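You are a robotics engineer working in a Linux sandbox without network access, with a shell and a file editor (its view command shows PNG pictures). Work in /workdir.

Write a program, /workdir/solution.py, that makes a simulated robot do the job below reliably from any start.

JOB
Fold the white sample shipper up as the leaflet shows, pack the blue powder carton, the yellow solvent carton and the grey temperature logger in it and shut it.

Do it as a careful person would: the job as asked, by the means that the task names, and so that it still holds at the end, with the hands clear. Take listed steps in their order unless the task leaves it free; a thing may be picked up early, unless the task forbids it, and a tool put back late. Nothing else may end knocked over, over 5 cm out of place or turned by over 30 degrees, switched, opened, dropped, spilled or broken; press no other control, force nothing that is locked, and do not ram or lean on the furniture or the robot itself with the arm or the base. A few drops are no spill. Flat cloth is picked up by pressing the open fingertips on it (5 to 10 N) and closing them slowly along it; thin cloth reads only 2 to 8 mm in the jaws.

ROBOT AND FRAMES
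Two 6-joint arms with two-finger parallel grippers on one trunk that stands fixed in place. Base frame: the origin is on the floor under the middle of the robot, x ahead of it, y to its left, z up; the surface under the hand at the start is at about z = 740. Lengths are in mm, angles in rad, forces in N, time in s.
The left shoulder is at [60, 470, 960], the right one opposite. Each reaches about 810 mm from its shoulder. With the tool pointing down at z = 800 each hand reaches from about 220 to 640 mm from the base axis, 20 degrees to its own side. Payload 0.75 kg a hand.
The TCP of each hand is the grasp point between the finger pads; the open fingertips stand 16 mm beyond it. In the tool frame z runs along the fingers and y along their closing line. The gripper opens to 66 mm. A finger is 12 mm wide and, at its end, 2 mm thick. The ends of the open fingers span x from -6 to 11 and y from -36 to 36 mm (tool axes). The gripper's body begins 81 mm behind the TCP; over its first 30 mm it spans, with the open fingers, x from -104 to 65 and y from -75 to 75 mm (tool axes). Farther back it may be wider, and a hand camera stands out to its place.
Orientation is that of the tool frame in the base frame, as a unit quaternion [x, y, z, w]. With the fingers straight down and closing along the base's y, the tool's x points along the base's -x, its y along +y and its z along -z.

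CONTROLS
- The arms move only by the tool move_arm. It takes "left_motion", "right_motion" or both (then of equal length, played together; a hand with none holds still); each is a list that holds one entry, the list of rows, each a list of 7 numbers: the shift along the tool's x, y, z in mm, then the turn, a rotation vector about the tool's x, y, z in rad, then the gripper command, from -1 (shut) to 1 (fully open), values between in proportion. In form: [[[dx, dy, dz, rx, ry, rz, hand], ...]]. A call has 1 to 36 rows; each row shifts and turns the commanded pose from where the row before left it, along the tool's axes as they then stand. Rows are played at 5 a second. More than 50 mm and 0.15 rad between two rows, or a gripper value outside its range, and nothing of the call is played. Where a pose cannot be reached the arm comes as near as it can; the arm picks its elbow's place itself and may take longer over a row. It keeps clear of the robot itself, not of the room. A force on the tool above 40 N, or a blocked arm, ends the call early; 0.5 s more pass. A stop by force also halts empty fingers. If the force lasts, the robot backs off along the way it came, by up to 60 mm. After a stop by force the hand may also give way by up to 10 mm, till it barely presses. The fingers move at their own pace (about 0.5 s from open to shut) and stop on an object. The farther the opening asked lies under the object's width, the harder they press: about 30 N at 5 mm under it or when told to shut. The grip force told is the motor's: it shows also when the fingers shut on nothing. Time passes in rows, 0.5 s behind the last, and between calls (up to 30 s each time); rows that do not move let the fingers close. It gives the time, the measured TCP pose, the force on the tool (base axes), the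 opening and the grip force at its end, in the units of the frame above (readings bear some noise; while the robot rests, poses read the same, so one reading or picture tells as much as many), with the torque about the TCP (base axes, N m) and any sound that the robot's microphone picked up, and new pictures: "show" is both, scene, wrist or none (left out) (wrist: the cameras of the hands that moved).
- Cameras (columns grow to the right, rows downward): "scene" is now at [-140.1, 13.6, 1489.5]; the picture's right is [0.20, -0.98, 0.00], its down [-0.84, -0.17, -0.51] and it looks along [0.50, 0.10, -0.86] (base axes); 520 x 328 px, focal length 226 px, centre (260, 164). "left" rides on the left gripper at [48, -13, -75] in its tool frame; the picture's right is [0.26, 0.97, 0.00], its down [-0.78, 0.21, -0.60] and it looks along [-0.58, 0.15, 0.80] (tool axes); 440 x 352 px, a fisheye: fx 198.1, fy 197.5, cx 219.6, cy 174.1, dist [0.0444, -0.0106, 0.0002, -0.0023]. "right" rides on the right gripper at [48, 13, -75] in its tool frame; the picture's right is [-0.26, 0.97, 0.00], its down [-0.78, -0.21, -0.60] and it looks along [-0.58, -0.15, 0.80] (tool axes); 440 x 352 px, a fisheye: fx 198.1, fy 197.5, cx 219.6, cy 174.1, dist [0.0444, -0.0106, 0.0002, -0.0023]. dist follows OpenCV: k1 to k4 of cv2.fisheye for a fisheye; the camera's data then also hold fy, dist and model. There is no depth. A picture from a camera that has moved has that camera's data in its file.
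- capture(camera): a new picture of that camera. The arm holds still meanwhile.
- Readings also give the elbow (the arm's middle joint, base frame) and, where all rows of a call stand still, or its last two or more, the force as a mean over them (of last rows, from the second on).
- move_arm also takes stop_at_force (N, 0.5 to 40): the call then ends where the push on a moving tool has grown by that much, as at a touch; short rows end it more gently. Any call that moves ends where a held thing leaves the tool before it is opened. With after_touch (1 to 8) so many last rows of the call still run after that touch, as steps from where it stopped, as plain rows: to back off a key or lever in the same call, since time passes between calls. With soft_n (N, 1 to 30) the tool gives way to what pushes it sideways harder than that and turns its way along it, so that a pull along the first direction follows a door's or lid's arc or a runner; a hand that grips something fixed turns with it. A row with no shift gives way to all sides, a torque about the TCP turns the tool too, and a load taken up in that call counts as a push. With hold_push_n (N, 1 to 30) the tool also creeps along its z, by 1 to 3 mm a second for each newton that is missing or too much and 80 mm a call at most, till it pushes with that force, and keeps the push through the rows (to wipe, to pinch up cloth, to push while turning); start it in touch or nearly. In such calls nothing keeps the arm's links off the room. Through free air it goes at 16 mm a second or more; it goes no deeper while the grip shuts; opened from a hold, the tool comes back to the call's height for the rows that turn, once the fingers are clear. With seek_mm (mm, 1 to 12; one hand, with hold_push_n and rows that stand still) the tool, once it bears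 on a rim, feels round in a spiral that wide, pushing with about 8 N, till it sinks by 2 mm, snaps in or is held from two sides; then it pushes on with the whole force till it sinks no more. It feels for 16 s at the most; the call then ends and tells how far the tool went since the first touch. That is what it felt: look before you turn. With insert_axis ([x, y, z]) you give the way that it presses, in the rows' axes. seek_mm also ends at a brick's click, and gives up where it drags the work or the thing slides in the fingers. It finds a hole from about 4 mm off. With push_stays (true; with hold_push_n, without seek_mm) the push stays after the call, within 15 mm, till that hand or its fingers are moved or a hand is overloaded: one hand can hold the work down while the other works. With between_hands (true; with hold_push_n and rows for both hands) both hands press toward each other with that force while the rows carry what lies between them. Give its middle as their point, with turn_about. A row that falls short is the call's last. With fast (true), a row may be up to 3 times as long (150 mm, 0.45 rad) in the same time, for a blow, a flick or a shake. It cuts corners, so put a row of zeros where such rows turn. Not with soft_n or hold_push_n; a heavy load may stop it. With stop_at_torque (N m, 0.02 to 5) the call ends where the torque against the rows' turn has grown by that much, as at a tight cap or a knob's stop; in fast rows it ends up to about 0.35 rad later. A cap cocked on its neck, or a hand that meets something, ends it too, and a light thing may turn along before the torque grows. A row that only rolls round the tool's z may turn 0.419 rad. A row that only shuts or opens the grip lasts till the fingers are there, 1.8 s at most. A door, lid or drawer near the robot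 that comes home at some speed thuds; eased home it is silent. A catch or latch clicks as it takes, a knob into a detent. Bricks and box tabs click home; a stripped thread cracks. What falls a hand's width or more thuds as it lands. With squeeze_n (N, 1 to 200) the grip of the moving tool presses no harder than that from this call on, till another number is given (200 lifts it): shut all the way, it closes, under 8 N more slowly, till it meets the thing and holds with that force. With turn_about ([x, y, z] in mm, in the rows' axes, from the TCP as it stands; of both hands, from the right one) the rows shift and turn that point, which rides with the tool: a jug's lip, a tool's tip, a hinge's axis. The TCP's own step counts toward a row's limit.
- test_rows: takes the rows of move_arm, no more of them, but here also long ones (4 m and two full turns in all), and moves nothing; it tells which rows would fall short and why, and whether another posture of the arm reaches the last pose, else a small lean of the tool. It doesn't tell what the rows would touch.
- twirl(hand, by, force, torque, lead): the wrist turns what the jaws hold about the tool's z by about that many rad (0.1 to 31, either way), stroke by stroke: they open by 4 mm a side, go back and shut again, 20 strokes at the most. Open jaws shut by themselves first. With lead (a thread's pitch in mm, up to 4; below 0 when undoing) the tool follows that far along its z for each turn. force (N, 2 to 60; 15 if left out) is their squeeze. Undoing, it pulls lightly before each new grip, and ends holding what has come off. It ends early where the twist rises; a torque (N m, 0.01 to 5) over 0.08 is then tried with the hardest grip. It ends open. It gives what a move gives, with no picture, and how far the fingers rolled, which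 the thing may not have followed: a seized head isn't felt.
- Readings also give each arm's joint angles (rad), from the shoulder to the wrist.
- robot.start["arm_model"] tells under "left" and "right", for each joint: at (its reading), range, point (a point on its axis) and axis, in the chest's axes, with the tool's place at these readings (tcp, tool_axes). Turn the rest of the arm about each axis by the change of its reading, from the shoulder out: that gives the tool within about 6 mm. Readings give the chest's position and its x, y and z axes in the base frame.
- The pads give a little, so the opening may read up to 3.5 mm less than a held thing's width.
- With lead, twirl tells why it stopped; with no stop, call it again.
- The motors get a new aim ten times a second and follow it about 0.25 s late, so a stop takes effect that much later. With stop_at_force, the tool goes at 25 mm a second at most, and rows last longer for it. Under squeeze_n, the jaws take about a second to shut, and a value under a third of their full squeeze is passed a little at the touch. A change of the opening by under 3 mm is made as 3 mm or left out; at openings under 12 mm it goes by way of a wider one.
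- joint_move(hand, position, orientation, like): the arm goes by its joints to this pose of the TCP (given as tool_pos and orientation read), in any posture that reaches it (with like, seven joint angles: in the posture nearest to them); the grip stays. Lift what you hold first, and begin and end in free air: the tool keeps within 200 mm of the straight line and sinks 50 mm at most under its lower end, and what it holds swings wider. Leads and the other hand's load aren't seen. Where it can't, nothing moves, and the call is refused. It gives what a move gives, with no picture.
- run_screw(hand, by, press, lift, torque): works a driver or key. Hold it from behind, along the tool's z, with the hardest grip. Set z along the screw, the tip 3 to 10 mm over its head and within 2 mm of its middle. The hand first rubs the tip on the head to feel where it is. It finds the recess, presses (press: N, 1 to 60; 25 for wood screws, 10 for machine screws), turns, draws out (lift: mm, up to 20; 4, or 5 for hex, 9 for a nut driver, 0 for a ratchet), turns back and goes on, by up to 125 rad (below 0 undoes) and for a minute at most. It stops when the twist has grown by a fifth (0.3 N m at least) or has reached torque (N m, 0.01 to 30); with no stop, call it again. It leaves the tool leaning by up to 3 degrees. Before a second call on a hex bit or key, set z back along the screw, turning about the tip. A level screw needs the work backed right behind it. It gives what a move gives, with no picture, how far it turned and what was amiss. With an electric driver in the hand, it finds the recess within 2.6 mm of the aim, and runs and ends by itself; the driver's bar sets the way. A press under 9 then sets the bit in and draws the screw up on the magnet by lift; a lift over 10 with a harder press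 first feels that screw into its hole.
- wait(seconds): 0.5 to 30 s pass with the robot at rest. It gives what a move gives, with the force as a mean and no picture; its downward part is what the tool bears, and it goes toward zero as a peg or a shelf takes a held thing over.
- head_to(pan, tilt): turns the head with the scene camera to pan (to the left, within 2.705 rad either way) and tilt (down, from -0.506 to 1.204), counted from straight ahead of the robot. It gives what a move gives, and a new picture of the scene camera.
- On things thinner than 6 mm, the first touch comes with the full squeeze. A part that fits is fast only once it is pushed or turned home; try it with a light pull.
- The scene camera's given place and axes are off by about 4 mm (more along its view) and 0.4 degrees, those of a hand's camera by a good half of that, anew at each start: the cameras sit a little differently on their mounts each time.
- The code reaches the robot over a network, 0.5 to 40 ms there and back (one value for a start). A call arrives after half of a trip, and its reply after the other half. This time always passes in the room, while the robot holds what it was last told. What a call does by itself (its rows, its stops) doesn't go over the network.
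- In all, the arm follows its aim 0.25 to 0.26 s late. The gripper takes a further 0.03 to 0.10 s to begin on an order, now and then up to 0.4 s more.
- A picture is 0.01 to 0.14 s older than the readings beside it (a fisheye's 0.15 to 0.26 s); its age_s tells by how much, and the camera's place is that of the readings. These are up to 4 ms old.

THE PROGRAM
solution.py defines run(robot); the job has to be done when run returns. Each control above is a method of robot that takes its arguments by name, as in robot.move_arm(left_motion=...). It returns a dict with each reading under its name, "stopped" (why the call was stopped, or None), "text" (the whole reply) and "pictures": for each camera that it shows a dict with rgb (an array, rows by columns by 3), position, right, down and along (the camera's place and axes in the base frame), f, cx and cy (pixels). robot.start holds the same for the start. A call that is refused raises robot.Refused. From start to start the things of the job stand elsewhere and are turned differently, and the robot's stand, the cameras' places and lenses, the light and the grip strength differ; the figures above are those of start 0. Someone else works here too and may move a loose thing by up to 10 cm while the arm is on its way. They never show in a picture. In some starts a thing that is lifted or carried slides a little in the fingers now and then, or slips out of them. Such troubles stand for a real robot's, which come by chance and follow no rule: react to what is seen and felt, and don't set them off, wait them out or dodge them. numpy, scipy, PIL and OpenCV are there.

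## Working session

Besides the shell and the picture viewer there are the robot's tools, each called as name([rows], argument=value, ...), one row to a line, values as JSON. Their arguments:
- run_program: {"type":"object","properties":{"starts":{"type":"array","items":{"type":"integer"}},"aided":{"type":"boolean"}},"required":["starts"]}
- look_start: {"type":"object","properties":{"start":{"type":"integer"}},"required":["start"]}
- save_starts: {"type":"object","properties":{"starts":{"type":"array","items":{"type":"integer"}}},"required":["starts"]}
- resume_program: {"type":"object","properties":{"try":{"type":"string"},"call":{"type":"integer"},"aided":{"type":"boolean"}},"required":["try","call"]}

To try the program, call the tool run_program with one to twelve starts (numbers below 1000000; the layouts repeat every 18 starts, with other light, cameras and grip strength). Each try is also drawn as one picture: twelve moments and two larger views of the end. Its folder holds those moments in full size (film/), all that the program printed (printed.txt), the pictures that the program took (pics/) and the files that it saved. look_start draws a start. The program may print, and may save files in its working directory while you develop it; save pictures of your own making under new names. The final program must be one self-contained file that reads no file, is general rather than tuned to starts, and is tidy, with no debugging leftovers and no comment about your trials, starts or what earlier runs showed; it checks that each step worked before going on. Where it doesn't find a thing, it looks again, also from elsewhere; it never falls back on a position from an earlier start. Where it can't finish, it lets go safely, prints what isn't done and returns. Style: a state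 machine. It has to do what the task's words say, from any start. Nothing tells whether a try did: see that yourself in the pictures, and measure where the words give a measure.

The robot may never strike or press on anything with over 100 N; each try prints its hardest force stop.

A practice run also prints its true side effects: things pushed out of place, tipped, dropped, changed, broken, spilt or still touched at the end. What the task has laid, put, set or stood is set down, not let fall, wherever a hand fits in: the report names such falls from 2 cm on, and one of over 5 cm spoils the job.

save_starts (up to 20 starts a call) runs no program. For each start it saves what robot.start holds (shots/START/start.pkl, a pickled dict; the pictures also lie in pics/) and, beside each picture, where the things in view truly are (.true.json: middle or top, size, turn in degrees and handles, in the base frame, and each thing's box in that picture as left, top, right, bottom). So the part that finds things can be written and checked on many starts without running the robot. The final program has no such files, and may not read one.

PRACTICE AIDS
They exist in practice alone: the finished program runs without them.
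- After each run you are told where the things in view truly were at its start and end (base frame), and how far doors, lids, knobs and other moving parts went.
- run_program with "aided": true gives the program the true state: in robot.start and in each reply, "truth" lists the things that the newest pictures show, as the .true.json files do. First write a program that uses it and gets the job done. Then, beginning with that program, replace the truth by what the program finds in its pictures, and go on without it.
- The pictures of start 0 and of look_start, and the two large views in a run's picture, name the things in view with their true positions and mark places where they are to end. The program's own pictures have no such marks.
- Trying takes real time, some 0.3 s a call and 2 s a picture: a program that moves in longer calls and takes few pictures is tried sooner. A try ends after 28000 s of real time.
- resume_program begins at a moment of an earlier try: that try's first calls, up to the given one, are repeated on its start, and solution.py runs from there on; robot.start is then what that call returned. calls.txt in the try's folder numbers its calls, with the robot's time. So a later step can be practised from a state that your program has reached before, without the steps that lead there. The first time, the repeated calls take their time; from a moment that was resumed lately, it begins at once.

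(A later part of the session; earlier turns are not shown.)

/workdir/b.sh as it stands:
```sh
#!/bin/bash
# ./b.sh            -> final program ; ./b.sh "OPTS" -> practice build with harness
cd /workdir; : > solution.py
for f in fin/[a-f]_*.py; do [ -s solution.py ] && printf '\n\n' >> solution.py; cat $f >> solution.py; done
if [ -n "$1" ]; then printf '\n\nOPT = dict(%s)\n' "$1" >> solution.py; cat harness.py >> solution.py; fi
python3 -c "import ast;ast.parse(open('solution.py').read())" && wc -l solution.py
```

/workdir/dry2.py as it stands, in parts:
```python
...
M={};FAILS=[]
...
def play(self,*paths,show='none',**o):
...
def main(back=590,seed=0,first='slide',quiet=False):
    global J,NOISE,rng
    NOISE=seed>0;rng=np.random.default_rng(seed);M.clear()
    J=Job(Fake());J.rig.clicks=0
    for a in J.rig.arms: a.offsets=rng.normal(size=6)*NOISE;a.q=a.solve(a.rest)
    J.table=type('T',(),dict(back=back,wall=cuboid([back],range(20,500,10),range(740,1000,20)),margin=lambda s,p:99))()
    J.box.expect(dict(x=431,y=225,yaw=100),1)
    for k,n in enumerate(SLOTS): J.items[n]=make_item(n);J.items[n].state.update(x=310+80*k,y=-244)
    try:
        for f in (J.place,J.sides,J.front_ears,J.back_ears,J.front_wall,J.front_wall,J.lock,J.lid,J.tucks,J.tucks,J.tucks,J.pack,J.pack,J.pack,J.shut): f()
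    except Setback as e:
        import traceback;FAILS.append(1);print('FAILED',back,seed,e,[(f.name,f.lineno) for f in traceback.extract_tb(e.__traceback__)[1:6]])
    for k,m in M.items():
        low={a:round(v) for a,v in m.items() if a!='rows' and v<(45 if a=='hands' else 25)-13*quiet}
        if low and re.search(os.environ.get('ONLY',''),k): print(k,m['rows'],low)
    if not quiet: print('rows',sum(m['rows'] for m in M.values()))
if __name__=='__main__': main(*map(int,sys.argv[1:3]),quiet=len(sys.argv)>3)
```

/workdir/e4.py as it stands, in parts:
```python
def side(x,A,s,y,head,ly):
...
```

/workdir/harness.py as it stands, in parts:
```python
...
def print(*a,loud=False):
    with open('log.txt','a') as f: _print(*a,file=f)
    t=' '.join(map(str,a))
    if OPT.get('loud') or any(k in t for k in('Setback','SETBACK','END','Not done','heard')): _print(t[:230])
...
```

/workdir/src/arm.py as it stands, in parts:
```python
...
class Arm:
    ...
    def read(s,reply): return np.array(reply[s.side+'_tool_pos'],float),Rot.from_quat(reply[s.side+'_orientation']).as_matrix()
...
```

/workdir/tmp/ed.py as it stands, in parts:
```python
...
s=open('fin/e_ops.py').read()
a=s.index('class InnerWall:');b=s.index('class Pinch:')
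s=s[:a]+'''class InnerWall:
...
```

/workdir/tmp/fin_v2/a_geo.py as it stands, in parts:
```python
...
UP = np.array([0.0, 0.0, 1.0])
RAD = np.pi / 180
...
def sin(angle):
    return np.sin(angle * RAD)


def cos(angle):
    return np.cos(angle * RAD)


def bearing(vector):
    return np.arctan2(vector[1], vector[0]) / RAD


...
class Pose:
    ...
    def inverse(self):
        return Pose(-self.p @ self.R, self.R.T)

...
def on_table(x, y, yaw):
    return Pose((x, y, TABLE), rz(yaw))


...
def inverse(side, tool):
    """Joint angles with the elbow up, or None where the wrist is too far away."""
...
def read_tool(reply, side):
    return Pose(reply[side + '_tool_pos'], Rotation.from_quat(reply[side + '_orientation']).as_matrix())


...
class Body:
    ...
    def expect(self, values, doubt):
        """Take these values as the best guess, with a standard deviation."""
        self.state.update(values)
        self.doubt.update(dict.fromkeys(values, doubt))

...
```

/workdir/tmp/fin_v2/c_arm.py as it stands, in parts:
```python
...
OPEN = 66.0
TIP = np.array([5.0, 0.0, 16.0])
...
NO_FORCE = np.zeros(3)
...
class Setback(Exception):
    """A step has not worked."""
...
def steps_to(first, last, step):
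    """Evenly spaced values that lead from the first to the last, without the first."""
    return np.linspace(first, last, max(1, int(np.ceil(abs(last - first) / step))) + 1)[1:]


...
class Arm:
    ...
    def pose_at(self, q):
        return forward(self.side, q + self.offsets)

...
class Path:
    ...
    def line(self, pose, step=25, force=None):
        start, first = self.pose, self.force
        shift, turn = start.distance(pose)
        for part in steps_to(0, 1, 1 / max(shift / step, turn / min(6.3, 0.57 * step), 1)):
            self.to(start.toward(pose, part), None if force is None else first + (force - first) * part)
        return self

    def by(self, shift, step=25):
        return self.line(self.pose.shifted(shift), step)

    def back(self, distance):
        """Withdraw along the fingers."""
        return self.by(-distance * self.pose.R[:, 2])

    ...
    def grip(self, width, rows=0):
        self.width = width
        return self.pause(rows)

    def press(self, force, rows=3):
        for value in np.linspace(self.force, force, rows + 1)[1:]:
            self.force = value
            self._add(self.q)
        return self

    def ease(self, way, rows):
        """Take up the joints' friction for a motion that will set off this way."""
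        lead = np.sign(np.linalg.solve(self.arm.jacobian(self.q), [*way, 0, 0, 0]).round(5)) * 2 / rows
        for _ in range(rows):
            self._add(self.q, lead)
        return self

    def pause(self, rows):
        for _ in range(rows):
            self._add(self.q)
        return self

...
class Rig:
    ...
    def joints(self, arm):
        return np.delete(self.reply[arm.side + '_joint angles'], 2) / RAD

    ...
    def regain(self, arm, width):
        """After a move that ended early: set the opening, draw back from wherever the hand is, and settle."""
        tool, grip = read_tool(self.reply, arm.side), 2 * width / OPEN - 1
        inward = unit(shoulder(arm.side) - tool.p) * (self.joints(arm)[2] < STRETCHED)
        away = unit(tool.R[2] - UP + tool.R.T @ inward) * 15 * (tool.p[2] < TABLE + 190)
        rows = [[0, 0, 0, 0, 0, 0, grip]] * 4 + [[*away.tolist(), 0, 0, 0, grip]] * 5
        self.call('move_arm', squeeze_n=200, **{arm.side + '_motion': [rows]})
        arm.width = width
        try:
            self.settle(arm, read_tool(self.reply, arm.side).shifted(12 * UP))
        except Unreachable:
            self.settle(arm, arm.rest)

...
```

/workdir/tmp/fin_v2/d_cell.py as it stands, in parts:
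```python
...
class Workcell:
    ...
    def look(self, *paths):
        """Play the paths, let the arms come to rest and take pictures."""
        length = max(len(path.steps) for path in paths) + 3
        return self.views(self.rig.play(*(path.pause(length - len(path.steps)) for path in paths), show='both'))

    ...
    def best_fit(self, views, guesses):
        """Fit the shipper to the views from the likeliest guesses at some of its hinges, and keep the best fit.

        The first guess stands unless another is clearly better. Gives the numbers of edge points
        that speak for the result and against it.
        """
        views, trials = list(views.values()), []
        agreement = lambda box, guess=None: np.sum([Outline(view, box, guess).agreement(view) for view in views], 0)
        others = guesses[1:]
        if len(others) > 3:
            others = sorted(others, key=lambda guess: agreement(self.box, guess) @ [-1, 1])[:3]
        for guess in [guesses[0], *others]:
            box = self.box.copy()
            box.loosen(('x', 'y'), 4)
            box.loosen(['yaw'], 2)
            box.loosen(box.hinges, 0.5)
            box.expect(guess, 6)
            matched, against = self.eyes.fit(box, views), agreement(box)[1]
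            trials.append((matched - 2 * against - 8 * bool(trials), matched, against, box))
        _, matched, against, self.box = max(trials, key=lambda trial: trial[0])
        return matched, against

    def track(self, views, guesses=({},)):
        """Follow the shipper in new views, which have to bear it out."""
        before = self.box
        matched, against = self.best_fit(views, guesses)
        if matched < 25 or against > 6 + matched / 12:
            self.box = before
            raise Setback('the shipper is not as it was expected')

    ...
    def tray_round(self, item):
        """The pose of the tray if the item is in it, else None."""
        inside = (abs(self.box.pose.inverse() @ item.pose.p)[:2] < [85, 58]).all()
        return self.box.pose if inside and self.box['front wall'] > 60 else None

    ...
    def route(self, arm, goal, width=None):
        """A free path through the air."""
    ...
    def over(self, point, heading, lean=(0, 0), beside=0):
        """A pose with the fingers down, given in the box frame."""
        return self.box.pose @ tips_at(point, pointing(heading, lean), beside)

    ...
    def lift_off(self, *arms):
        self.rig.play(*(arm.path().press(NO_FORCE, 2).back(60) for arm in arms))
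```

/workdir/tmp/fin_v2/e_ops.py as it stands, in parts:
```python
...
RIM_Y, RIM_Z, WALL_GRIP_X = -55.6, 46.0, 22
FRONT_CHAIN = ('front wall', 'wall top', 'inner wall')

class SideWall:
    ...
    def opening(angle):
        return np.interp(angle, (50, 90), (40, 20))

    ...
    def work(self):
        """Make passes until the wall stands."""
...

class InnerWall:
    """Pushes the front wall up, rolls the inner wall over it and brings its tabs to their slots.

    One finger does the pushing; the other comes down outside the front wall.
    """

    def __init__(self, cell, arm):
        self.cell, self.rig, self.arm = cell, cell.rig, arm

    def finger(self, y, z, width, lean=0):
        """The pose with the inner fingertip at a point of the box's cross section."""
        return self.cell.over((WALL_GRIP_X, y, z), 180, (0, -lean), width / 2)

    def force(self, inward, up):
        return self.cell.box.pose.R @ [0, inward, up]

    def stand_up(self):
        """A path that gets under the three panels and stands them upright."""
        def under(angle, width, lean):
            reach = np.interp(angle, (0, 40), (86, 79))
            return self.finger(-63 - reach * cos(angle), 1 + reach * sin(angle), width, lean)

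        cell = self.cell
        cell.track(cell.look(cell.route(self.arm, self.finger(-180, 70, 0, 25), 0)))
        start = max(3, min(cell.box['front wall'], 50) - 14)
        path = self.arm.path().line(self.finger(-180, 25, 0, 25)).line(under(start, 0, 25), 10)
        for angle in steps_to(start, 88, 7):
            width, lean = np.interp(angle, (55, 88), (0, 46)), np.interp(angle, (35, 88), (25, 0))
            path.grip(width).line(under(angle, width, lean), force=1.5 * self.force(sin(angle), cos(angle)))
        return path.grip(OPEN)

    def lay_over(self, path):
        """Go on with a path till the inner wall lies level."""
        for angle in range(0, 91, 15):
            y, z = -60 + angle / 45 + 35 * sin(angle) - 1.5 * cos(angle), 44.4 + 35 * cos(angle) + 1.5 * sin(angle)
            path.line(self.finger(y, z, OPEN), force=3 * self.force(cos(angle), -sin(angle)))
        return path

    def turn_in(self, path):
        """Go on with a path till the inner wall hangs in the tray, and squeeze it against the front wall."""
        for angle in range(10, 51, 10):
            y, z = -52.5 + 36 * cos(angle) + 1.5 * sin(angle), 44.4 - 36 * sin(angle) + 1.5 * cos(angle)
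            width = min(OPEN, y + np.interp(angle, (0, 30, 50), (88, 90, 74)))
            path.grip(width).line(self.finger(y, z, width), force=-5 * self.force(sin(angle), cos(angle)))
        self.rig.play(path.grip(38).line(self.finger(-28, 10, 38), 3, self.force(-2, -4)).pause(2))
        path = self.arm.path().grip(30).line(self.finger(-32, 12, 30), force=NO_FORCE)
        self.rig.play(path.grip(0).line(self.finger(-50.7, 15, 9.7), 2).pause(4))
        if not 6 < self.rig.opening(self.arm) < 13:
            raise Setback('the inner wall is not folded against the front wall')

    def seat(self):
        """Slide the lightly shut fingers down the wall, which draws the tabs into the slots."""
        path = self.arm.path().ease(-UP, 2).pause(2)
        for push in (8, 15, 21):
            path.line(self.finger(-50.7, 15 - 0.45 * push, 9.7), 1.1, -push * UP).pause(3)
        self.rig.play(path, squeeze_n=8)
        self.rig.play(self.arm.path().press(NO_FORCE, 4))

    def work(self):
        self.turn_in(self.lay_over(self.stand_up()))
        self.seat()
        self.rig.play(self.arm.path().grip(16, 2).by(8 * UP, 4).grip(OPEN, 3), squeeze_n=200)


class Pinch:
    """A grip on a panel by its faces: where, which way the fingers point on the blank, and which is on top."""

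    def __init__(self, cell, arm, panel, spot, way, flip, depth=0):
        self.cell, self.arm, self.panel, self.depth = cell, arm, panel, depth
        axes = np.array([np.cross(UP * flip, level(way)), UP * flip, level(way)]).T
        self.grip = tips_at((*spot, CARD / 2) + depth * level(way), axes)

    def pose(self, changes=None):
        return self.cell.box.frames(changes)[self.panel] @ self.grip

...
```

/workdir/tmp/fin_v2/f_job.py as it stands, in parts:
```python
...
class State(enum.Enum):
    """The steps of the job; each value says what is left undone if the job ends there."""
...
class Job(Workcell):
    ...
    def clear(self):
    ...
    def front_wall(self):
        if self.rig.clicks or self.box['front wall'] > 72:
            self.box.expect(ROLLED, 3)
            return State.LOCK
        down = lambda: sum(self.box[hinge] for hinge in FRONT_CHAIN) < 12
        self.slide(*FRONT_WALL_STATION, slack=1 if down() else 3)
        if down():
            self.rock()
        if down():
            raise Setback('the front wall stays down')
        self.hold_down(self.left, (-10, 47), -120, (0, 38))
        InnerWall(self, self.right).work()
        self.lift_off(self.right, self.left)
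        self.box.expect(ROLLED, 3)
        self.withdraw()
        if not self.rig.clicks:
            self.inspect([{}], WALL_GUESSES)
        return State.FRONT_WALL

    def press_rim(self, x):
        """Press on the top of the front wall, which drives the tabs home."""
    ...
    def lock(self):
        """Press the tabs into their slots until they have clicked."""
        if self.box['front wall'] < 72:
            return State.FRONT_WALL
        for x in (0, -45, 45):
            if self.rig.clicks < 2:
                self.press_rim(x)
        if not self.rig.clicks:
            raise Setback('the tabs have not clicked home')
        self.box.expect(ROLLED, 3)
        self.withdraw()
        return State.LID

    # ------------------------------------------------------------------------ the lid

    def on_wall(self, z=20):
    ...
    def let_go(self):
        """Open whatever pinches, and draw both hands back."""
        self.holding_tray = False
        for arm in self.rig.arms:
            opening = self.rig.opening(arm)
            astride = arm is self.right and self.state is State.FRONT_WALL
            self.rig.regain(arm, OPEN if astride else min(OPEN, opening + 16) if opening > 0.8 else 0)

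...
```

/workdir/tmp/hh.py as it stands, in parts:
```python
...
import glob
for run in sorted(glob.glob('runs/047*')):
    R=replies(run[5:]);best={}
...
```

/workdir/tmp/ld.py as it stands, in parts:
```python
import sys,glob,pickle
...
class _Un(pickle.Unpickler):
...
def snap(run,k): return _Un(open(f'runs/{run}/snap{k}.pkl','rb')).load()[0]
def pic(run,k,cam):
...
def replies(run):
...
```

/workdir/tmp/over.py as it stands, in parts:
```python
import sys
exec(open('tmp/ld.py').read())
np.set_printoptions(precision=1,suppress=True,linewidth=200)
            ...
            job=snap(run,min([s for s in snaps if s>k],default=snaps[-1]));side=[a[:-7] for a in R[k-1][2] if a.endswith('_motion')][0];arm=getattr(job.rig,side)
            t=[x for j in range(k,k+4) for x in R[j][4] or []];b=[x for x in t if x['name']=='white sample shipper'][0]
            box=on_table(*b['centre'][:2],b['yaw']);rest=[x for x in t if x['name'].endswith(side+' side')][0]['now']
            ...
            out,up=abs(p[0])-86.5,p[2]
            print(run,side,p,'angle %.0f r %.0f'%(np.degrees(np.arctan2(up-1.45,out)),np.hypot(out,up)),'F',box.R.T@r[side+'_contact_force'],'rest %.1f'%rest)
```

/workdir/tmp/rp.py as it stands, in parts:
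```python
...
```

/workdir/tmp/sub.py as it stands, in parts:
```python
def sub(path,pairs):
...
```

```bash
cd /workdir && python3 tmp/rp.py 053_start16 159 193 f 2>&1 | cut -c1-190 | tail -24 | grep -v -E "inspect|withdraw|overview"; grep -E "cal |miss" runs/053_start16/log.txt | awk '{printf "%s | ", $0} END {print ""}' | sed 's/stroke.feel//g; s/miss//g' | cut -c1-900
```

```text
170 front_wall.hold_down  l9 [-7. 37.  7.] F[-0.  1. 25.] w0.0  at [385.  21. 741.] -1 tilt0 BW0 IW0 WT1 FW19 LS87 RFE87 RS87 LFE86
171 front_wall.work.stand_up  r6 [  20. -189.   71.] F[10.  7. -5.] w0.0  at [385.  21. 741.] -1 tilt0 BW0 IW0 LS87 WT1 RS87 LFE86 FW19
172 front_wall.work.turn_in  r35 [ 27. -58.  11.] F[-10. -12.   6.] w39.0  at [385.  21. 741.] -1 tilt0 BW1 IW47 FW90 RFE90 WT98 RS90 LFE90 LS90
173 front_wall.work.turn_in  r10 [ 26. -62.  18.] F[14. 19. -6.] w15.6  at [385.  21. 744.] -1 tilt3 BW3 IW90 FW89 WT78 RFE90 RS90 LFE90 LS90
174 recover.let_go.regain  l9 [-22.  74.  34.] F[ 7. -7. -8.] w0.0  at [385.  23. 745.] -1 tilt3 IW102 FW89 WT72 RFE90 BW3 RS90 LFE90
175 let_go.regain.settle   at [385.  23. 745.] -1 tilt3 IW104 FW89 WT71 RFE90 BW3 RS90 LFE90
176 recover.let_go.regain  r9 [ 26. -68.  87.] F[-1.  1. -7.] w65.5  at [385.  23. 741.] -1 tilt0 BW0 WT70 IW108 FW90 RFE90 RS90 LFE90
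177 let_go.regain.settle   at [385.  23. 741.] -1 tilt0 BW0 WT70 IW108 FW90 RFE90 LS90 LFE90
185 lock.press_rim  r18 [  3. -61.  90.] F[-10. -14.   0.] w0.0  at [385.  23. 741.] -1 tilt0 WT70 IW108 FW90 LS90 RS90 BW0
186 lock.press_rim  r15 [  4. -62.  48.] F[ 7.  9. 24.] w0.0  at [385.  23. 741.] -1 tilt0 WT70 IW108 FW90 RS90 LS90 BW0
187 lock.press_rim.lift_off  r5 [  3. -61. 104.] F[-2. -1. -7.] w0.0  at [385.  23. 742.] -1 tilt0 WT70 IW108 FW90 RS90 LS90 BW-0
188 lock.press_rim  r5 [-40. -62.  90.] F[11. 15. -3.] w0.0  at [385.  23. 742.] -1 tilt0 WT70 IW108 FW90 LS90 RS90 BW-0
189 lock.press_rim  r14 [-42. -63.  48.] F[ 0.  1. 24.] w0.0  at [385.  23. 741.] -1 tilt0 WT71 IW107 FW90 LS90 RS90 BW-0
190 lock.press_rim.lift_off  r5 [-42. -62. 104.] F[-0.  1. -6.] w0.0  at [385.  22. 742.] -1 tilt0 WT70 IW107 FW90 LS90 RS90 BW-0
191 lock.press_rim  r6 [ 49. -64.  90.] F[-14. -16.  -0.] w0.0  at [385.  22. 742.] -1 tilt0 WT70 IW107 FW90 RS90 LS90 BW-0
192 lock.press_rim  r14 [ 50. -64.  49.] F[12. 14. 26.] w0.0  at [385.  22. 741.] -1 tilt0 WT71 IW107 FW90 RS90 LS90 BW-0
193 lock.press_rim.lift_off  r6 [ 49. -63. 106.] F[-1.  0. -5.] w0.0  at [384.  22. 742.] -1 tilt0 WT70 IW107 FW90 RS90 LS90 BW-0
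12 cal 1242-0 at 462 234 -13 err -10 5 0  [-0.8 -0.3  0.8 -0.   3.1  1.2] [ 1.2 -0.2 -0.1 -0.8 -0.1  2.6] | 45 drag.feel left  1.4 | 51  left  -0.6 | 51  right  -0.3 | 67 cal 1871-0 at 410 -12 -51 err -5 4 -0  [-0.7 -0.4  0.7 -0.   3.2  1.4] [ 1.1 -0.2 -0.1 -0.7 -0.1  2.2] | 71 bite.feel left  -0.4 | 84  left  -0.1 | 84  right  0.9 | 91 bite.feel right  -0.2 | 108  left  0.9 | 108  right  0.6 | 113  left  -0.1 | 113  right  0.2 | 118  left  -0.4 | 118  right  -0.1 | 140  left  -0.6 | 140  right  0.4 | 
```

```bash
cd /workdir && grep -E "^== " runs/053_start27/log.txt | tr '\n' ' ' | sed 's/real=[0-9]*//g;s/== //g' | cut -c1-400; echo; grep -E "^(10[6-9]|11[0-9]|12[0-9]|13[0-9]|14[0-5]) " runs/053_start27/log.txt | grep -v feel | cut -c1-140; python3 tmp/rp.py 053_start27 96 117 f 2>&1 | tail -9 | cut -c1-190; for s in 12 32; do grep -B7 -m1 "SETBACK" runs/053_start$s/log.txt | cut -c1-130; done
```

```text
0 SURVEY t=0  3 CALIBRATE t=5  12 CLEAR t=39  18 CLEAR t=55  24 CLEAR t=79  30 CLEAR t=97  31 PLACE t=98  65 SIDES t=187  101 FRONT_EARS t=309  128 FRONT_EARS t=384  144 BACK_EARS t=439  166 FRONT_WALL t=518  190 FRONT_WALL t=600  190 LOCK t=600  194 LID t=615  207 TUCKS t=666  215 TUCKS t=699  221 TUCKS t=725  228 PACK t=745  234 PACK t=768  240 PACK t=791  246 PACK t=811  246 SHUT t=811  257 CHE

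106 stroke.find_box 152-0 at 377 -24 -10 err -5 -1 1 
106 slide.stroke 398-0 at 377 -24 -10 err -4 -0 1 
107 slide.stroke 340-0 at 377 -24 -10 err -4 -0 1 
111 stroke.find_box 164-0 at 381 -31 1 err -3 -0 0 
111 slide.stroke 391-0 at 381 -31 1 err -4 -0 0 
113 front_ears.hold_down 310-0 at 381 -31 1 err -4 -1 0 
115 ears.take 179-0 at 381 -32 1 err -4 1 0 
117 SETBACK [('front_ears', 1708), ('ears', 1701), ('fold', 1430), ('play', 990)]
123 recover.find_box 154-0 at 361 -12 24 err -2 1 0 LFE94(-94) LS95(-3)
128 inspect.find_box 441-1 at 361 -12 24 err -4 1 0 LFE94(-94)
128 recover.inspect 438-1 448-1 459-0 461-0 at 361 -12 24 err -4 1 0 LFE94(-14)
128 recover.inspect 461-0 434-1 432-1 432-1 at 361 -12 24 err -4 1 0 LFE94(-14)
128 recover.inspect 459-0 at 361 -12 24 err -4 1 0 LFE94(-14)
129 slide.stroke 285-0 at 361 -12 24 err -4 1 0 LFE94(-11)
133 stroke.find_box 153-0 at 370 -31 1 err -3 0 0 LFE94(-11)
133 slide.stroke 368-0 at 370 -31 1 err -4 0 0 LFE94(-10)
135 front_ears.hold_down 294-0 at 370 -31 1 err -4 -0 0 LFE94(-10)
137 ears.take 297-0 at 370 -31 1 err -4 -1 0 LFE94(-10)
142 ears.fold 259-0 242-1 235-16 at 372 -30 2 err -5 -2 0 LFE94(-10) RFE88(-1)
145 slide.stroke 333-0 at 372 -29 2 err -4 0 0 LFE94(-10)
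Traceback (most recent call last):
  File "/workdir/tmp/rp.py", line 5, in <module>
    R=replies(run);job=snap(run,a)
                       ~~~~^^^^^^^
  File "<string>", line 7, in snap
FileNotFoundError: [Errno 2] No such file or directory: 'runs/053_start27/snap96.pkl'
49 stroke.feel left miss -0.1
49 stroke.feel right miss -0.8
51 stroke.find_box 149-0 at 438 -15 -2 err -4 3 0 
51 slide.stroke 392-0 at 438 -15 -2 err -3 3 1 
52 slide.stroke 371-0 at 438 -15 -2 err -3 3 1 
54 stroke.feel left miss -0.0
54 stroke.feel right miss -0.9
55 SETBACK [('place', 1678), ('slide', 1671), ('stroke', 1651), ('play', 990)]
39 stroke.feel left miss 0.1
39 stroke.feel right miss 0.8
41 stroke.find_box 151-0 at 412 -1 -32 err 3 -2 0 
41 slide.stroke 369-0 at 412 -1 -32 err 2 -2 0 
42 slide.stroke 376-0 at 412 -1 -32 err 3 -2 0 
44 stroke.feel left miss 0.6
44 stroke.feel right miss -0.4
45 SETBACK [('place', 1678), ('slide', 1671), ('stroke', 1651), ('play', 990)]
```

```bash
cd /workdir && cat > tmp/call.py <<'EOF'
"""call.py RUN snap K... : rows of a call in joint space, and the reply"""
import sys
exec(open('tmp/ld.py').read())
np.set_printoptions(precision=0,suppress=True,linewidth=200)
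run=sys.argv[1];R=replies(run)
for k in map(int,sys.argv[2:]):
    name,w,kw,r,tr=R[k];print(k,w,{a:len(v[0]) for a,v in kw.items() if 'motion' in a},(r['stopped'] or '')[:40],'t',r['time_s'])
    for s in('left','right'):
        print('  ',s,np.array(r[s+'_tool_pos']),'F',np.array(r[s+'_contact_force']),'q',np.delete(r[s+'_joint angles'],2)/RAD,'w',r[s+'_width'])
    print('  ',*[f"{np.array(t['centre'])} {t['yaw']:.0f} tilt {t['tilt']}" for t in tr or [] if t['name']=='white sample shipper'],*[f"{t['name'][21:]} {t['now']:.0f}" for t in tr or [] if 'now' in t and abs(t['now'])>5])
EOF
python3 tmp/call.py 053_start12 53 54 55; python3 tmp/call.py 053_start32 44 45;  python3 tmp/call.py 053_start27 116 117 118
```

```text
53 place.slide.stroke {'left_motion': 6, 'right_motion': 6}  t 144.2
   left [400.  96. 758.] F [-4.  5.  7.] q [44. 38. 97. 21. 28. 24.] w 0.0
   right [473. -34. 758.] F [-8. -9.  7.] q [47. 49. 78. -6. 25. 48.] w 0.0
   [438. -15. 741.] -2 tilt 0
54 place.slide.stroke {'left_motion': 3, 'right_motion': 3}  t 145.3
   left [400.  96. 757.] F [ 4. -2. 12.] q [44. 38. 97. 21. 28. 23.] w 0.0
   right [474. -34. 758.] F [-6. -6. 12.] q [47. 49. 78. -6. 25. 48.] w 0.0
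   [438. -15. 741.] -2 tilt 0
55 place.slide.stroke {'left_motion': 12, 'right_motion': 12} stopped in row 4 (left hand): the force  t 146.6
   left [407.  95. 760.] F [-0. -0.  1.] q [44. 38. 98. 20. 25. 24.] w 0.0
   right [462. -43. 762.] F [-8. -9.  3.] q [47. 47. 81. -1. 26. 44.] w 0.0
   [434. -17. 742.] -7 tilt 0
44 place.slide.stroke {'left_motion': 3, 'right_motion': 3}  t 123.2
   left [415. 113. 758.] F [ 1. -1. 12.] q [42. 38. 99. 20. 26. 27.] w 0.0
   right [469. -45. 762.] F [-1. -1.  9.] q [45. 47. 80.  5. 26. 48.] w 0.0
   [413.  -1. 741.] -32 tilt 0
45 place.slide.stroke {'left_motion': 9, 'right_motion': 9} stopped in row 3 (left hand): the force  t 124.2
   left [417. 111. 759.] F [ 1. -2. -0.] q [42. 38. 98. 19. 26. 27.] w 0.0
   right [464. -48. 765.] F [-7. -7.  3.] q [45. 46. 81.  6. 26. 48.] w 0.0
   [408.  -2. 742.] -36 tilt 0
116 front_ears.ears.take {'right_motion': 12}  t 346.7
   left [381. 146. 760.] F [ 3. -2. 22.] q [ 37.  33. 110.  44.  27. -51.] w 0.0
   right [ 290. -122.  791.] F [-11. -13.  18.] q [ 57.  27. 107.  -1.  42. 146.] w 1.9
   [379. -32. 742.] 0 tilt 1 left side 88 right back ear -17 left back ear -24
117 front_ears.ears.fold {'right_motion': 26} stopped in row 24 (right hand): the forc t 351.9
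   left [383. 149. 761.] F [-0.  3.  9.] q [ 37.  33. 110.  43.  27. -51.] w 0.0
   right [332. -82. 788.] F [5. 6. 4.] q [55. 37. 89. -1. 53. 26.] w 7.6
   [385. -29. 741.] 2 tilt 0 left front ear 94 left side 95 right back ear -17 left back ear -24
118 recover.let_go.regain {'left_motion': 9}  t 354.2
   left [380. 162. 824.] F [ 9. -7. -6.] q [ 36.  23. 111.  34.  35. -41.] w 0.0
   right [332. -81. 788.] F [3. 4. 2.] q [55. 37. 89. -1. 53. 26.] w 2.4
   [361. -12. 742.] 24 tilt 0 left front ear 94 left side 95 right back ear -17 left back ear -24 right side 88
```

```bash
cd /workdir && cat > tmp/takes.py <<'EOF'
import sys
exec(open('tmp/ld.py').read())
np.set_printoptions(precision=0,suppress=True,linewidth=200)
for d in sorted(glob.glob('runs/'+sys.argv[1])):
    run=d[5:];R=replies(run);snaps=sorted(int(s.split('snap')[1][:-4]) for s in glob.glob(d+'/snap*'));out=[];T={}
    for k,(name,w,kw,r,tr) in R.items():
        prev=dict(T)
        for x in tr or []: T[x['name']]=x
        if w.endswith('ears.take') and kw.get('show')=='none':
            job=snap(run,min([s for s in snaps if s>k],default=snaps[-1]));side=[a[:-7] for a in kw if a.endswith('_motion')][0];arm=getattr(job.rig,side)
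            b=T['white sample shipper'];box=on_table(*b['centre'][:2],b['yaw'])
            p=box.inverse()@(arm.pose_at(np.delete(r[side+'_joint angles'],2)/RAD)@TIP)
            ear=f"white sample shipper {'left' if p[0]<0 else 'right'} {'front' if p[1]<0 else 'back'} ear"
            out.append(f"z{p[2]:.0f} F{r[side+'_contact_force'][2]:.0f} e{prev.get(ear,{}).get('now',0):.0f}")
    print(run,' | '.join(out))
EOF
python3 tmp/takes.py '053*'; grep -E "^(17[0-9]) " runs/053_start12/log.txt | grep -v feel | cut -c1-140
cat > tmp/feet.py <<'EOF'
import sys
exec(open('tmp/ld.py').read())
out=[]
for d in sorted(glob.glob('runs/047*')+glob.glob('runs/05[03]*')):
    run=d[5:];R=replies(run);snaps=sorted(int(s.split('snap')[1][:-4]) for s in glob.glob(d+'/snap*'));job=snap(run,snaps[-1])
    for k,(name,w,kw,r,tr) in R.items():
        if w.endswith('stroke') and kw.get('squeeze_n') and k+1 in R:
            b=[x for x in tr if x['name']=='white sample shipper']
            if not b: continue
            box=on_table(*b[0]['centre'][:2],b[0]['yaw'])
            for arm in job.rig.arms:
                p=box.inverse()@(arm.pose_at(np.delete(r[arm.side+'_joint angles'],2)/RAD)@TIP)
                out.append((round(p[1]),arm.side[0],'!' if R[k+1][3]['stopped'] and arm.side in R[k+1][3]['stopped'] else ''))
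print(len(out),*[f'{y}{s}{m}' for y,s,m in sorted(out) if 88<y<116 or 49<y<69 or m])
EOF
python3 tmp/feet.py
```

```text
053_start10 z29 F11 e-12 | z30 F1 e-19 | z31 F8 e-13 | z33 F0 e-18
053_start12 z30 F14 e-13 | z31 F-0 e-12 | z32 F14 e-14 | z31 F7 e86 | z32 F0 e-12
053_start16 z29 F10 e-12 | z34 F-1 e-16 | z31 F12 e-13 | z33 F1 e-15
053_start20 z29 F8 e-17 | z35 F0 e-12 | z31 F14 e-17 | z31 F-0 e-11
053_start23 z30 F14 e-21 | z32 F-2 e-16 | z35 F18 e-21 | z32 F-0 e-16
053_start24 z32 F12 e-12 | z33 F-0 e-10 | z32 F14 e-12 | z33 F-1 e-10
053_start25 z30 F17 e-12 | z30 F0 e-15 | z35 F17 e-13 | z34 F-1 e-15
053_start27 z33 F18 e-24 | z33 F0 e-17 | z32 F15 e-24 | z36 F0 e-17
053_start32 z30 F13 e-13 | z33 F1 e-13 | z34 F16 e-14 | z32 F1 e-13
170 stroke.find_box 163-0 at 376 32 0 err -1 3 1 RFE87(-5)
170 slide.stroke 368-0 at 376 32 0 err -1 3 1 RFE87(-4)
172 back_ears.hold_down 328-0 at 376 32 0 err -0 2 1 RFE87(-4)
174 ears.take 207-0 at 376 32 0 err -0 4 1 
179 ears.fold 259-0 271-0 249-0 at 376 32 0 err 0 3 1 LBE86(-29)
179 SETBACK [('back_ears', 1716), ('ears', 1703)]
308 65l 66r 68l 89l 90l 90l 90l 91l 91l 91l! 92l 92l 93l 93l 93l 93l 93l! 94l 94l 94l 94l 95l 95l 95l 96l 96l 98l 98l 101l 102l 103l 103l 103l 103l 103r 103r 105l 108l 109l 110l 110l 111l 111l 111l 111l 112l 112l 112l! 112r 113l 113l 113l 113r 114l 114l 114l 115l 115l 115l
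```

```bash
cd /workdir && for s in 20 23; do grep -B4 -A9 -m1 "SETBACK" runs/053_start$s/log.txt | cut -c1-200 | grep -v -E "^==|Setback"; done; python3 tmp/call.py 053_start20 21 22 | grep -E "^[0-9]|right"; python3 tmp/call.py 053_start23 27 28| grep -E "^[0-9]|right|left"
```

```text
19 items blue 341 -354 147 (err -10 1 3) yell 311 -245 0 (err -6 -0 0) logg 302 -77 48 (err -7 1 -3)
20 match 0.74 logg 305 -77 51 (err -4 1 0)
21 match 0.73 logg 302 -79 51 (err -7 -1 0)
22 SETBACK [('clear', 1617), ('run', 1496), ('run', 1499)]
28 recover.find_box 221-0 at 431 125 -23 err -6 -2 0 
29 items blue 342 -354 147 (err -9 1 3) yell 311 -245 0 (err -6 -0 0) logg 261 -132 51 (err -7 1 -1)
30 match 0.73 logg 264 -132 54 (err -4 1 2)
31 match 0.70 logg 261 -134 54 (err -7 -1 2)
36 items blue 342 -354 147 (err -9 1 3) yell 311 -244 0 (err -6 1 0) logg 399 -243 177 (err -9 0 -4)
25 items blue 378 -244 177 (err -3 2 -2) yell 304 -243 0 (err 2 2 -1) logg 495 59 111 (err 1 1 1)
26 match 0.64 logg 498 59 114 (err 4 1 4)
27 match 0.65 logg 498 60 111 (err 4 2 1)
28 SETBACK [('clear', 1617), ('run', 1496), ('run', 1499)]
34 recover.find_box 208-0 at 397 237 -69 err 2 0 0 
35 items blue 377 -245 177 (err -4 1 -2) yell 304 -243 0 (err 2 2 -1) logg 452 -29 96 (err 1 2 0)
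36 match 0.73 logg 456 -28 96 (err 5 3 0)
41 items blue 383 -245 177 (err 2 1 -2) yell 304 -243 0 (err 2 2 -1) logg 455 -243 177 (err -0 3 -3)
42 drag.hold_down 252-0 at 397 237 -69 err 2 0 0 
21 clear {'right_motion': 26}  t 71.8
   right [311. -69. 821.] F [-3. -6.  3.] q [58. 33. 89.  0. 56.  6.] w 60.3
22 clear {'right_motion': 12}  t 75.8
   right [307. -70. 761.] F [-0. -1.  4.] q [58. 39. 92.  0. 47.  6.] w 0.0
27 clear {'left_motion': 27}  t 86.2
   left [488.  66. 820.] F [ 16. -15.  -3.] q [ 42.  48.  62.   4.  57. -30.] w 59.8
   right [ 285. -454. 1004.] F [5. 1. 0.] q [  5. -23. 123.  -1.  82.   8.] w 37.1
28 clear {'left_motion': 12}  t 89.7
   left [493.  52. 761.] F [-13.  13.   2.] q [ 43.  56.  57.   5.  54. -34.] w 0.0
   right [ 285. -454. 1004.] F [ 4.  1. -0.] q [  5. -23. 123.  -1.  82.   8.] w 37.1
```

```bash
cd /workdir && cat > tmp/ed.py <<'EOF'
exec(open('tmp/sub.py').read())
s=open('fin/e_ops.py').read()
a=s.index('class InnerWall:');b=s.index('class Pinch:')
s=s[:a]+'''class InnerWall:
    """Pushes the front wall up, rolls the inner wall over it and brings its tabs to their slots.

    One finger does the pushing, and the other comes down outside the front wall. If the panels
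    are bent already, that outer finger holds the front wall up from the start.
    """

    INSIDE, OUTSIDE, THICKNESS = -50.7, -61.5, 9.7

    def __init__(self, cell, arm):
        self.cell, self.rig, self.arm = cell, cell.rig, arm
        self.bent = cell.box['wall top'] + cell.box['inner wall'] > 35

    def finger(self, y, z, width, lean=0):
        """The pose with the inner fingertip at a point of the box's cross section."""
        return self.cell.over((WALL_GRIP_X, y, z), 180, (0, -lean), width / 2)

    def force(self, inward, up):
        return self.cell.box.pose.R @ [0, inward, up]

    def push(self, path, y, z, force, width=OPEN):
        span = (y - self.OUTSIDE, max(0, z - 20)) if self.bent else (width, 0)
        width = np.hypot(*span)
        path.grip(width).line(self.finger(y, z, width, bearing(span)), force=force)

    def stand_up_flat(self):
        """A path that gets under the three panels and stands them upright."""
        def under(angle, width, lean):
            reach = np.interp(angle, (0, 40), (86, 79))
            return self.finger(-63 - reach * cos(angle), 1 + reach * sin(angle), width, lean)

        cell = self.cell
        cell.track(cell.look(cell.route(self.arm, self.finger(-180, 70, 0, 25), 0)))
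        start = max(3, min(cell.box['front wall'], 50) - 14)
        path = self.arm.path().line(self.finger(-180, 25, 0, 25)).line(under(start, 0, 25), 10)
        for angle in steps_to(start, 88, 7):
            width, lean = np.interp(angle, (55, 88), (0, 46)), np.interp(angle, (35, 88), (25, 0))
            path.grip(width).line(under(angle, width, lean), force=1.5 * self.force(sin(angle), cos(angle)))
        return path

    def stand_up_bent(self):
        """A path that takes the bent panels between the open fingers and stands the front wall upright."""
        cell, fork = self.cell, lambda back, up=0: self.finger(-35 - back, 70 + up, 57, 61)
        cell.track(cell.look(cell.route(self.arm, fork(65, 30), 57)))
        return self.arm.path().line(fork(55)).line(fork(0), 6, self.force(3, 0))

    def roll(self):
        """Lay the inner wall level, and turn it on till it hangs in the tray."""
        path = self.stand_up_bent() if self.bent else self.stand_up_flat()
        for angle in range(50, 91, 8) if self.bent else range(0, 91, 15):
            y, z = -60 + angle / 45 + 35 * sin(angle) - 1.5 * cos(angle), 44.4 + 35 * cos(angle) + 1.5 * sin(angle)
            self.push(path, y, z, 3 * self.force(cos(angle), -sin(angle)))
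        for angle in range(10, 51, 10):
            y, z = -52.5 + 36 * cos(angle) + 1.5 * sin(angle), 44.4 - 36 * sin(angle) + 1.5 * cos(angle)
            width = min(OPEN, y + np.interp(angle, (0, 30, 50), (88, 90, 74)))
            self.push(path, y, z, -5 * self.force(sin(angle), cos(angle)), width)
        self.rig.play(path.grip(38).line(self.finger(-28, 10, 38), 3, self.force(-2, -4)).pause(2))
        self.rig.play(self.arm.path().grip(30).line(self.finger(-32, 12, 30), force=NO_FORCE))

    def straddle(self):
        """Lower the open fingers over the doubled wall."""
        cell, at = self.cell, lambda z: self.finger(RIM_Y + 18, z, 36)
        cell.track(cell.look(cell.route(self.arm, at(85), 36)))
        self.rig.play(self.arm.path().line(at(14), 12))

    def squeeze(self):
        """Shut the fingers on both walls; where the tabs stick on the base, ease off and shut them again."""
        for _ in range(4):
            path = self.arm.path().grip(0).line(self.finger(self.INSIDE, 14, self.THICKNESS), 2)
            self.rig.play(path.pause(4), squeeze_n=200)
            if 6 < self.rig.opening(self.arm) < 13:
                return
            self.rig.play(self.arm.path().grip(min(OPEN, self.rig.opening(self.arm) + 5), 3))
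        raise Setback('the inner wall is not folded against the front wall')

    def seat(self):
        """Slide the lightly shut fingers down the wall, which draws the tabs into the slots, and let go."""
        self.squeeze()
        path = self.arm.path().ease(-UP, 2).pause(2)
        for push in (8, 15, 21):
            path.line(self.finger(self.INSIDE, 14 - 0.42 * push, self.THICKNESS), 1, -push * UP).pause(3)
        self.rig.play(path, squeeze_n=8)
        self.rig.play(self.arm.path().press(NO_FORCE, 4))
        self.rig.play(self.arm.path().grip(16, 2).by(8 * UP, 4).grip(OPEN, 3), squeeze_n=200)


'''+s[b:]
open('fin/e_ops.py','w').write(s)
sub('fin/f_job.py',[
("""        InnerWall(self, self.right).work()
""","""        wall = InnerWall(self, self.right)
        wall.roll()
        wall.seat()
"""),
("""        for x in (0, -45, 45):
            if self.rig.clicks < 2:
                self.press_rim(x)
        if not self.rig.clicks:
            raise Setback('the tabs have not clicked home')
""","""        for x in (0, -45, 45):
            if self.rig.clicks < 2:
                self.press_rim(x)
            if not self.rig.clicks:
                wall = InnerWall(self, self.right)
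                wall.straddle()
                wall.seat()
                self.lift_off(self.right)
        if not self.rig.clicks:
            raise Setback('the tabs have not clicked home')
"""),
("""        \"\"\"Open whatever pinches, and draw both hands back.\"\"\"
        self.holding_tray = False
        for arm in self.rig.arms:
""","""        \"\"\"Open whatever pinches, and draw both hands back, a hand that holds the card down last.\"\"\"
        self.holding_tray = False
        for arm in sorted(self.rig.arms, key=lambda arm: arm.force[2] < -15):
"""),
("self.state is State.FRONT_WALL","self.state in (State.FRONT_WALL, State.LOCK)"),
])
sub('fin/d_cell.py',[("- 8 * bool(trials)","- 14 * bool(trials)")])
EOF
python3 tmp/ed.py && python3 mc.py 3
cat > tmp/dry3.py <<'EOF'
import os,sys
os.environ['ONLY']='NOTHING'
src=open('dry2.py').read().replace("if __name__=='__main__'","if 0")
src=src.replace("J.front_wall,J.front_wall,J.lock,J.lid,J.tucks,J.tucks,J.tucks,J.pack,J.pack,J.pack,J.shut","")
exec(src)
for seed in range(4):
    main(590,seed,quiet=True);M.clear();J.box.expect({'front wall':50,'wall top':50,'inner wall':40,'y':J.box['y']-12*seed+10},1);J.front_wall();J.rig.clicks=0
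    w=InnerWall(J,J.right);w.straddle();w.seat()
    print({k:low for k,m in M.items() if (low:={a:round(v) for a,v in m.items() if a!='rows' and v<(35 if a=='hands' else 20)})})
EOF
python3 tmp/dry3.py; ./b.sh "resume='051_start17/snap182', stop='LID', show=['roll','seat'], split=6, setbacks=1"
```

```text
front_wall.seat {'rfing': 7}
lid.fold {'lbox': 9}
shut.tuck_in {'lbox': -11}
shut.lift_off {'lbox': -10}
failures 0
{'front_wall.hold_down': {'lfing': 19}, 'front_wall.roll': {'hands': 30}, 'front_wall.seat.squeeze': {'hands': 33}, 'front_wall.seat': {'hands': 35, 'rfing': 3}, 'seat': {'rfing': 5}}
{'front_wall.hold_down': {'lfing': 19}, 'front_wall.roll': {'ritem': 19, 'hands': 30}, 'front_wall.seat.squeeze': {'hands': 33}, 'front_wall.seat': {'hands': 35, 'rfing': 3}, 'seat': {'rfing': 5}}
{'front_wall.hold_down': {'lfing': 19}, 'front_wall.roll': {'ritem': 12, 'hands': 30}, 'front_wall.seat.squeeze': {'hands': 33}, 'front_wall.seat': {'hands': 35, 'rfing': 3}, 'seat': {'rfing': 5}}
{'front_wall.hold_down': {'lfing': 19}, 'front_wall.roll': {'ritem': 5, 'hands': 30}, 'front_wall.seat.squeeze': {'hands': 33}, 'front_wall.seat': {'hands': 35, 'rfing': 3}, 'seat': {'rfing': 5}}
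2137 solution.py
```

```bash
cd /workdir && sed -i 's/slack=1 if down() else 3)/slack=1 if down() else 2)/' fin/f_job.py && ./b.sh "resume='051_start17/snap182', stop='LID', show=['roll','seat'], split=6, setbacks=1"
```

```text
2137 solution.py
```

resume_program(try="051_start17", call=182, aided=true)

```text
start 17: the program ran to its end; ended at 608 s after 30 calls; force stops 0; side effects: none; picture: runs/054_start17/film.png
truly, at the start (base frame, mm): white sample shipper middle [320.0, 231.0, 741.0], turned -84.0 degrees; blue powder carton middle [241.0, -142.0, 755.0], turned 34.0 degrees; white sample shipper inside top [322.0, 231.0, 743.0], turned -84.0 degrees; yellow solvent carton middle [456.0, -21.0, 755.0], turned 104.0 degrees; grey temperature logger middle [318.0, 14.0, 749.0], turned -83.0 degrees; white sample shipper left back ear middle [388.0, 347.0, 741.0], turned to 0.0 degrees (shut 90.0, open 0.0); white sample shipper right side middle [332.0, 123.0, 741.0], turned to 0.0 degrees (shut 90.0, open 0.0); white sample shipper left lid wing middle [468.0, 345.0, 741.0], turned to 0.0 degrees (shut 90.0, open 0.0); white sample shipper back wall middle [400.0, 240.0, 741.0], turned to -0.0 degrees (shut 90.0, open 0.0); white sample shipper left side middle [308.0, 338.0, 741.0], turned to 0.0 degrees (shut 90.0, open 0.0); white sample shipper right back ear middle [411.0, 132.0, 741.0], turned to 0.0 degrees (shut 90.0, open 0.0); white sample shipper right front ear middle [249.0, 115.0, 741.0], turned to -0.0 degrees (shut 90.0, open 0.0); white sample shipper lid middle [475.0, 248.0, 741.0], turned to -0.0 degrees (shut 90.0, open 0.0); white sample shipper lid flap middle [546.0, 255.0, 741.0], turned to 0.0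 degrees (shut 90.0, open 0.0); white sample shipper right lid wing middle [488.0, 151.0, 741.0], turned to 0.0 degrees (shut 90.0, open 0.0); white sample shipper left front ear middle [226.0, 329.0, 741.0], turned to -0.0 degrees (shut 90.0, open 0.0)
truly, at the end (base frame, mm): white sample shipper middle [372.0, 43.0, 741.0], turned -4.0 degrees; blue powder carton middle [309.0, -243.0, 755.0], turned 0.0 degrees; white sample shipper inside top [372.0, 45.0, 743.0], turned -4.0 degrees; yellow solvent carton middle [396.0, -244.0, 755.0], turned -179.0 degrees; grey temperature logger middle [474.0, -245.0, 749.0], turned 0.0 degrees; white sample shipper lid flap middle [390.0, 270.0, 742.0], turned to 0.7 degrees (shut 90.0, open 0.0); white sample shipper left lid wing middle [287.0, 209.0, 742.0], turned to 1.4 degrees (shut 90.0, open 0.0); white sample shipper lid middle [384.0, 199.0, 742.0], turned to -0.2 degrees (shut 90.0, open 0.0); white sample shipper right lid wing middle [482.0, 194.0, 742.0], turned to 1.2 degrees (shut 90.0, open 0.0); white sample shipper left back ear middle [314.0, 105.0, 763.0], turned to 86.4 degrees (shut 90.0, open 0.0); white sample shipper back wall middle [378.0, 124.0, 742.0], turned to 0.1 degrees (shut 90.0, open 0.0)
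truly, parts that move: white sample shipper left back ear turns from 90 (shut) to 0 (open) degrees: 0 at the start, 0 to 86.5 on the way, 86.4 at the end; white sample shipper right side turns from 90 (shut) to 0 (open) degrees: 0 at the start, 0 to 91.9 on the way, 88.6 at the end; white sample shipper left lid wing turns from 90 (shut) to 0 (open) degrees: 0 at the start, 0 to 1.5 on the way, 1.4 at the end; white sample shipper back wall turns from 90 (shut) to 0 (open) degrees: -0 at the start, -0.3 to 2.3 on the way, 0.1 at the end; white sample shipper left side turns from 90 (shut) to 0 (open) degrees: 0 at the start, 0 to 91 on the way, 88.6 at the end; white sample shipper right back ear turns from 90 (shut) to 0 (open) degrees: 0 at the start, 0 to 87 on the way, 86.9 at the end; white sample shipper right front ear turns from 90 (shut) to 0 (open) degrees: -0 at the start, -0 to 128 on the way, 89.5 at the end; white sample shipper lid turns from 90 (shut) to 0 (open) degrees: -0 at the start, -0.3 to 0.1 on the way, -0.2 at the end
204 front_wall.seat heard: click, click
END t=608 real=108 at 372 43 -4 err 3 -4 -0 LS89(+0) RS89(+0) LFE90(-0) RBE87(+1) LBE86(+0) RFE90(-0) FW89(+1) WT80(+2) IW99(-2)
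```

```bash
cd /workdir && grep -v -E "feel|stroke" runs/054_start17/log.txt | cut -c1-150 | head -50; ./b.sh "resume='053_start16/snap184', stop='LID', show=['seat'], split=12, setbacks=1"
```

```text
== 182 FRONT_WALL t=549 real=53
189 front_wall.hold_down 240-2 at 372 43 -4 err 1 1 -0 FW39(+11) WT47(-27) IW5(+23)
191  > roll.stand_up_bent r [ -23.3 -311.4  202. ] F[-7. -4.  0.] w56.8 373 41 741 -4 0
192  > roll.stand_up_bent r [   4.6 -169.6  151.2] F[-7. -5.  3.] w56.8 373 41 741 -4 0
193  > roll.stand_up_bent r [  21.9 -115.1   74.6] F[-6. -6.  5.] w56.8 373 41 741 -4 0
194  > roll.stand_up_bent r [  21.9 -115.1   74.6] F[-5. -6.  5.] w56.8 373 41 741 -4 0
194 roll.stand_up_bent 265-0 at 373 41 -4 err 2 -2 -0 FW39(+6) WT47(-28) IW5(+22)
195  > front_wall.roll r [ 21.7 -81.2  45.9] F[-6. -7.  5.] w56.8 373 41 741 -4 0 FW59
196  > front_wall.roll r [ 20.7 -46.8  47.1] F[-5. -9.  5.] w56.7 373 41 741 -4 0 FW80 WT55
197  > front_wall.roll r [ 20.7 -41.4  34.2] F[-8. -8.  6.] w46.5 373 41 741 -4 0 LS87 RS87 LFE92 RFE97 FW85 WT83 IW12
198  > front_wall.roll r [ 22.  -41.8  26.6] F[ -9. -11.   8.] w42.1 373 41 741 -4 0 LS90 RS92 RFE94 FW89 WT98 IW21
199  > front_wall.roll r [ 23.6 -47.9  11.2] F[0. 2. 8.] w38.2 373 41 741 -4 0 RFE92 IW52
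200  > front_wall.roll r [ 23.6 -47.9  11.2] F[0. 2. 7.] w38.2 373 41 741 -4 0
201  > front_wall.roll r [ 21.2 -47.4  11.3] F[ 1.  3. -6.] w30.7 373 41 741 -4 0 LFE90 IW58
202  > seat.squeeze r [ 21.4 -51.9  14.5] F[13. 23. -8.] w8.3 373 41 741 -4 0 LS88 RS88 RFE90 WT72 IW108
203  > seat.squeeze r [ 21.2 -52.1  14.2] F[12. 20. -7.] w8.3 373 41 741 -4 0
204 front_wall.seat heard: click, click
204  > front_wall.seat r [ 22.4 -53.1  13.3] F[5. 8. 9.] w9.0 373 40 741 -4 0 WT80 IW100
205  > front_wall.seat r [ 22.3 -53.3  11.4] F[-3. -3.  9.] w9.0 373 40 741 -4 0
206  > front_wall.seat r [ 21.6 -52.7   9.4] F[ 6. 13. 14.] w9.1 373 40 741 -4 0
207  > front_wall.seat r [ 20.2 -53.9   3.2] F[ 4. 10. 16.] w9.0 373 40 741 -4 0
208  > front_wall.seat r [ 19.2 -52.9   2.9] F[-4. -3.  3.] w9.0 373 40 741 -4 0
209  > front_wall.seat r [ 20.9 -56.7  13.9] F[-2. -2. -5.] w65.5 373 40 741 -4 0
210  > front_wall.seat r [ 21.2 -56.1  14.5] F[-2. -2. -5.] w65.5 373 40 741 -4 0
== 212 FRONT_WALL t=608 real=108
== 212 LOCK t=608 real=108
== 212 LID t=608 real=108
halted
END t=608 real=108 at 372 43 -4 err 3 -4 -0 LS89(+0) RS89(+0) LFE90(-0) RBE87(+1) LBE86(+0) RFE90(-0) FW89(+1) WT80(+2) IW99(-2)
2137 solution.py
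```

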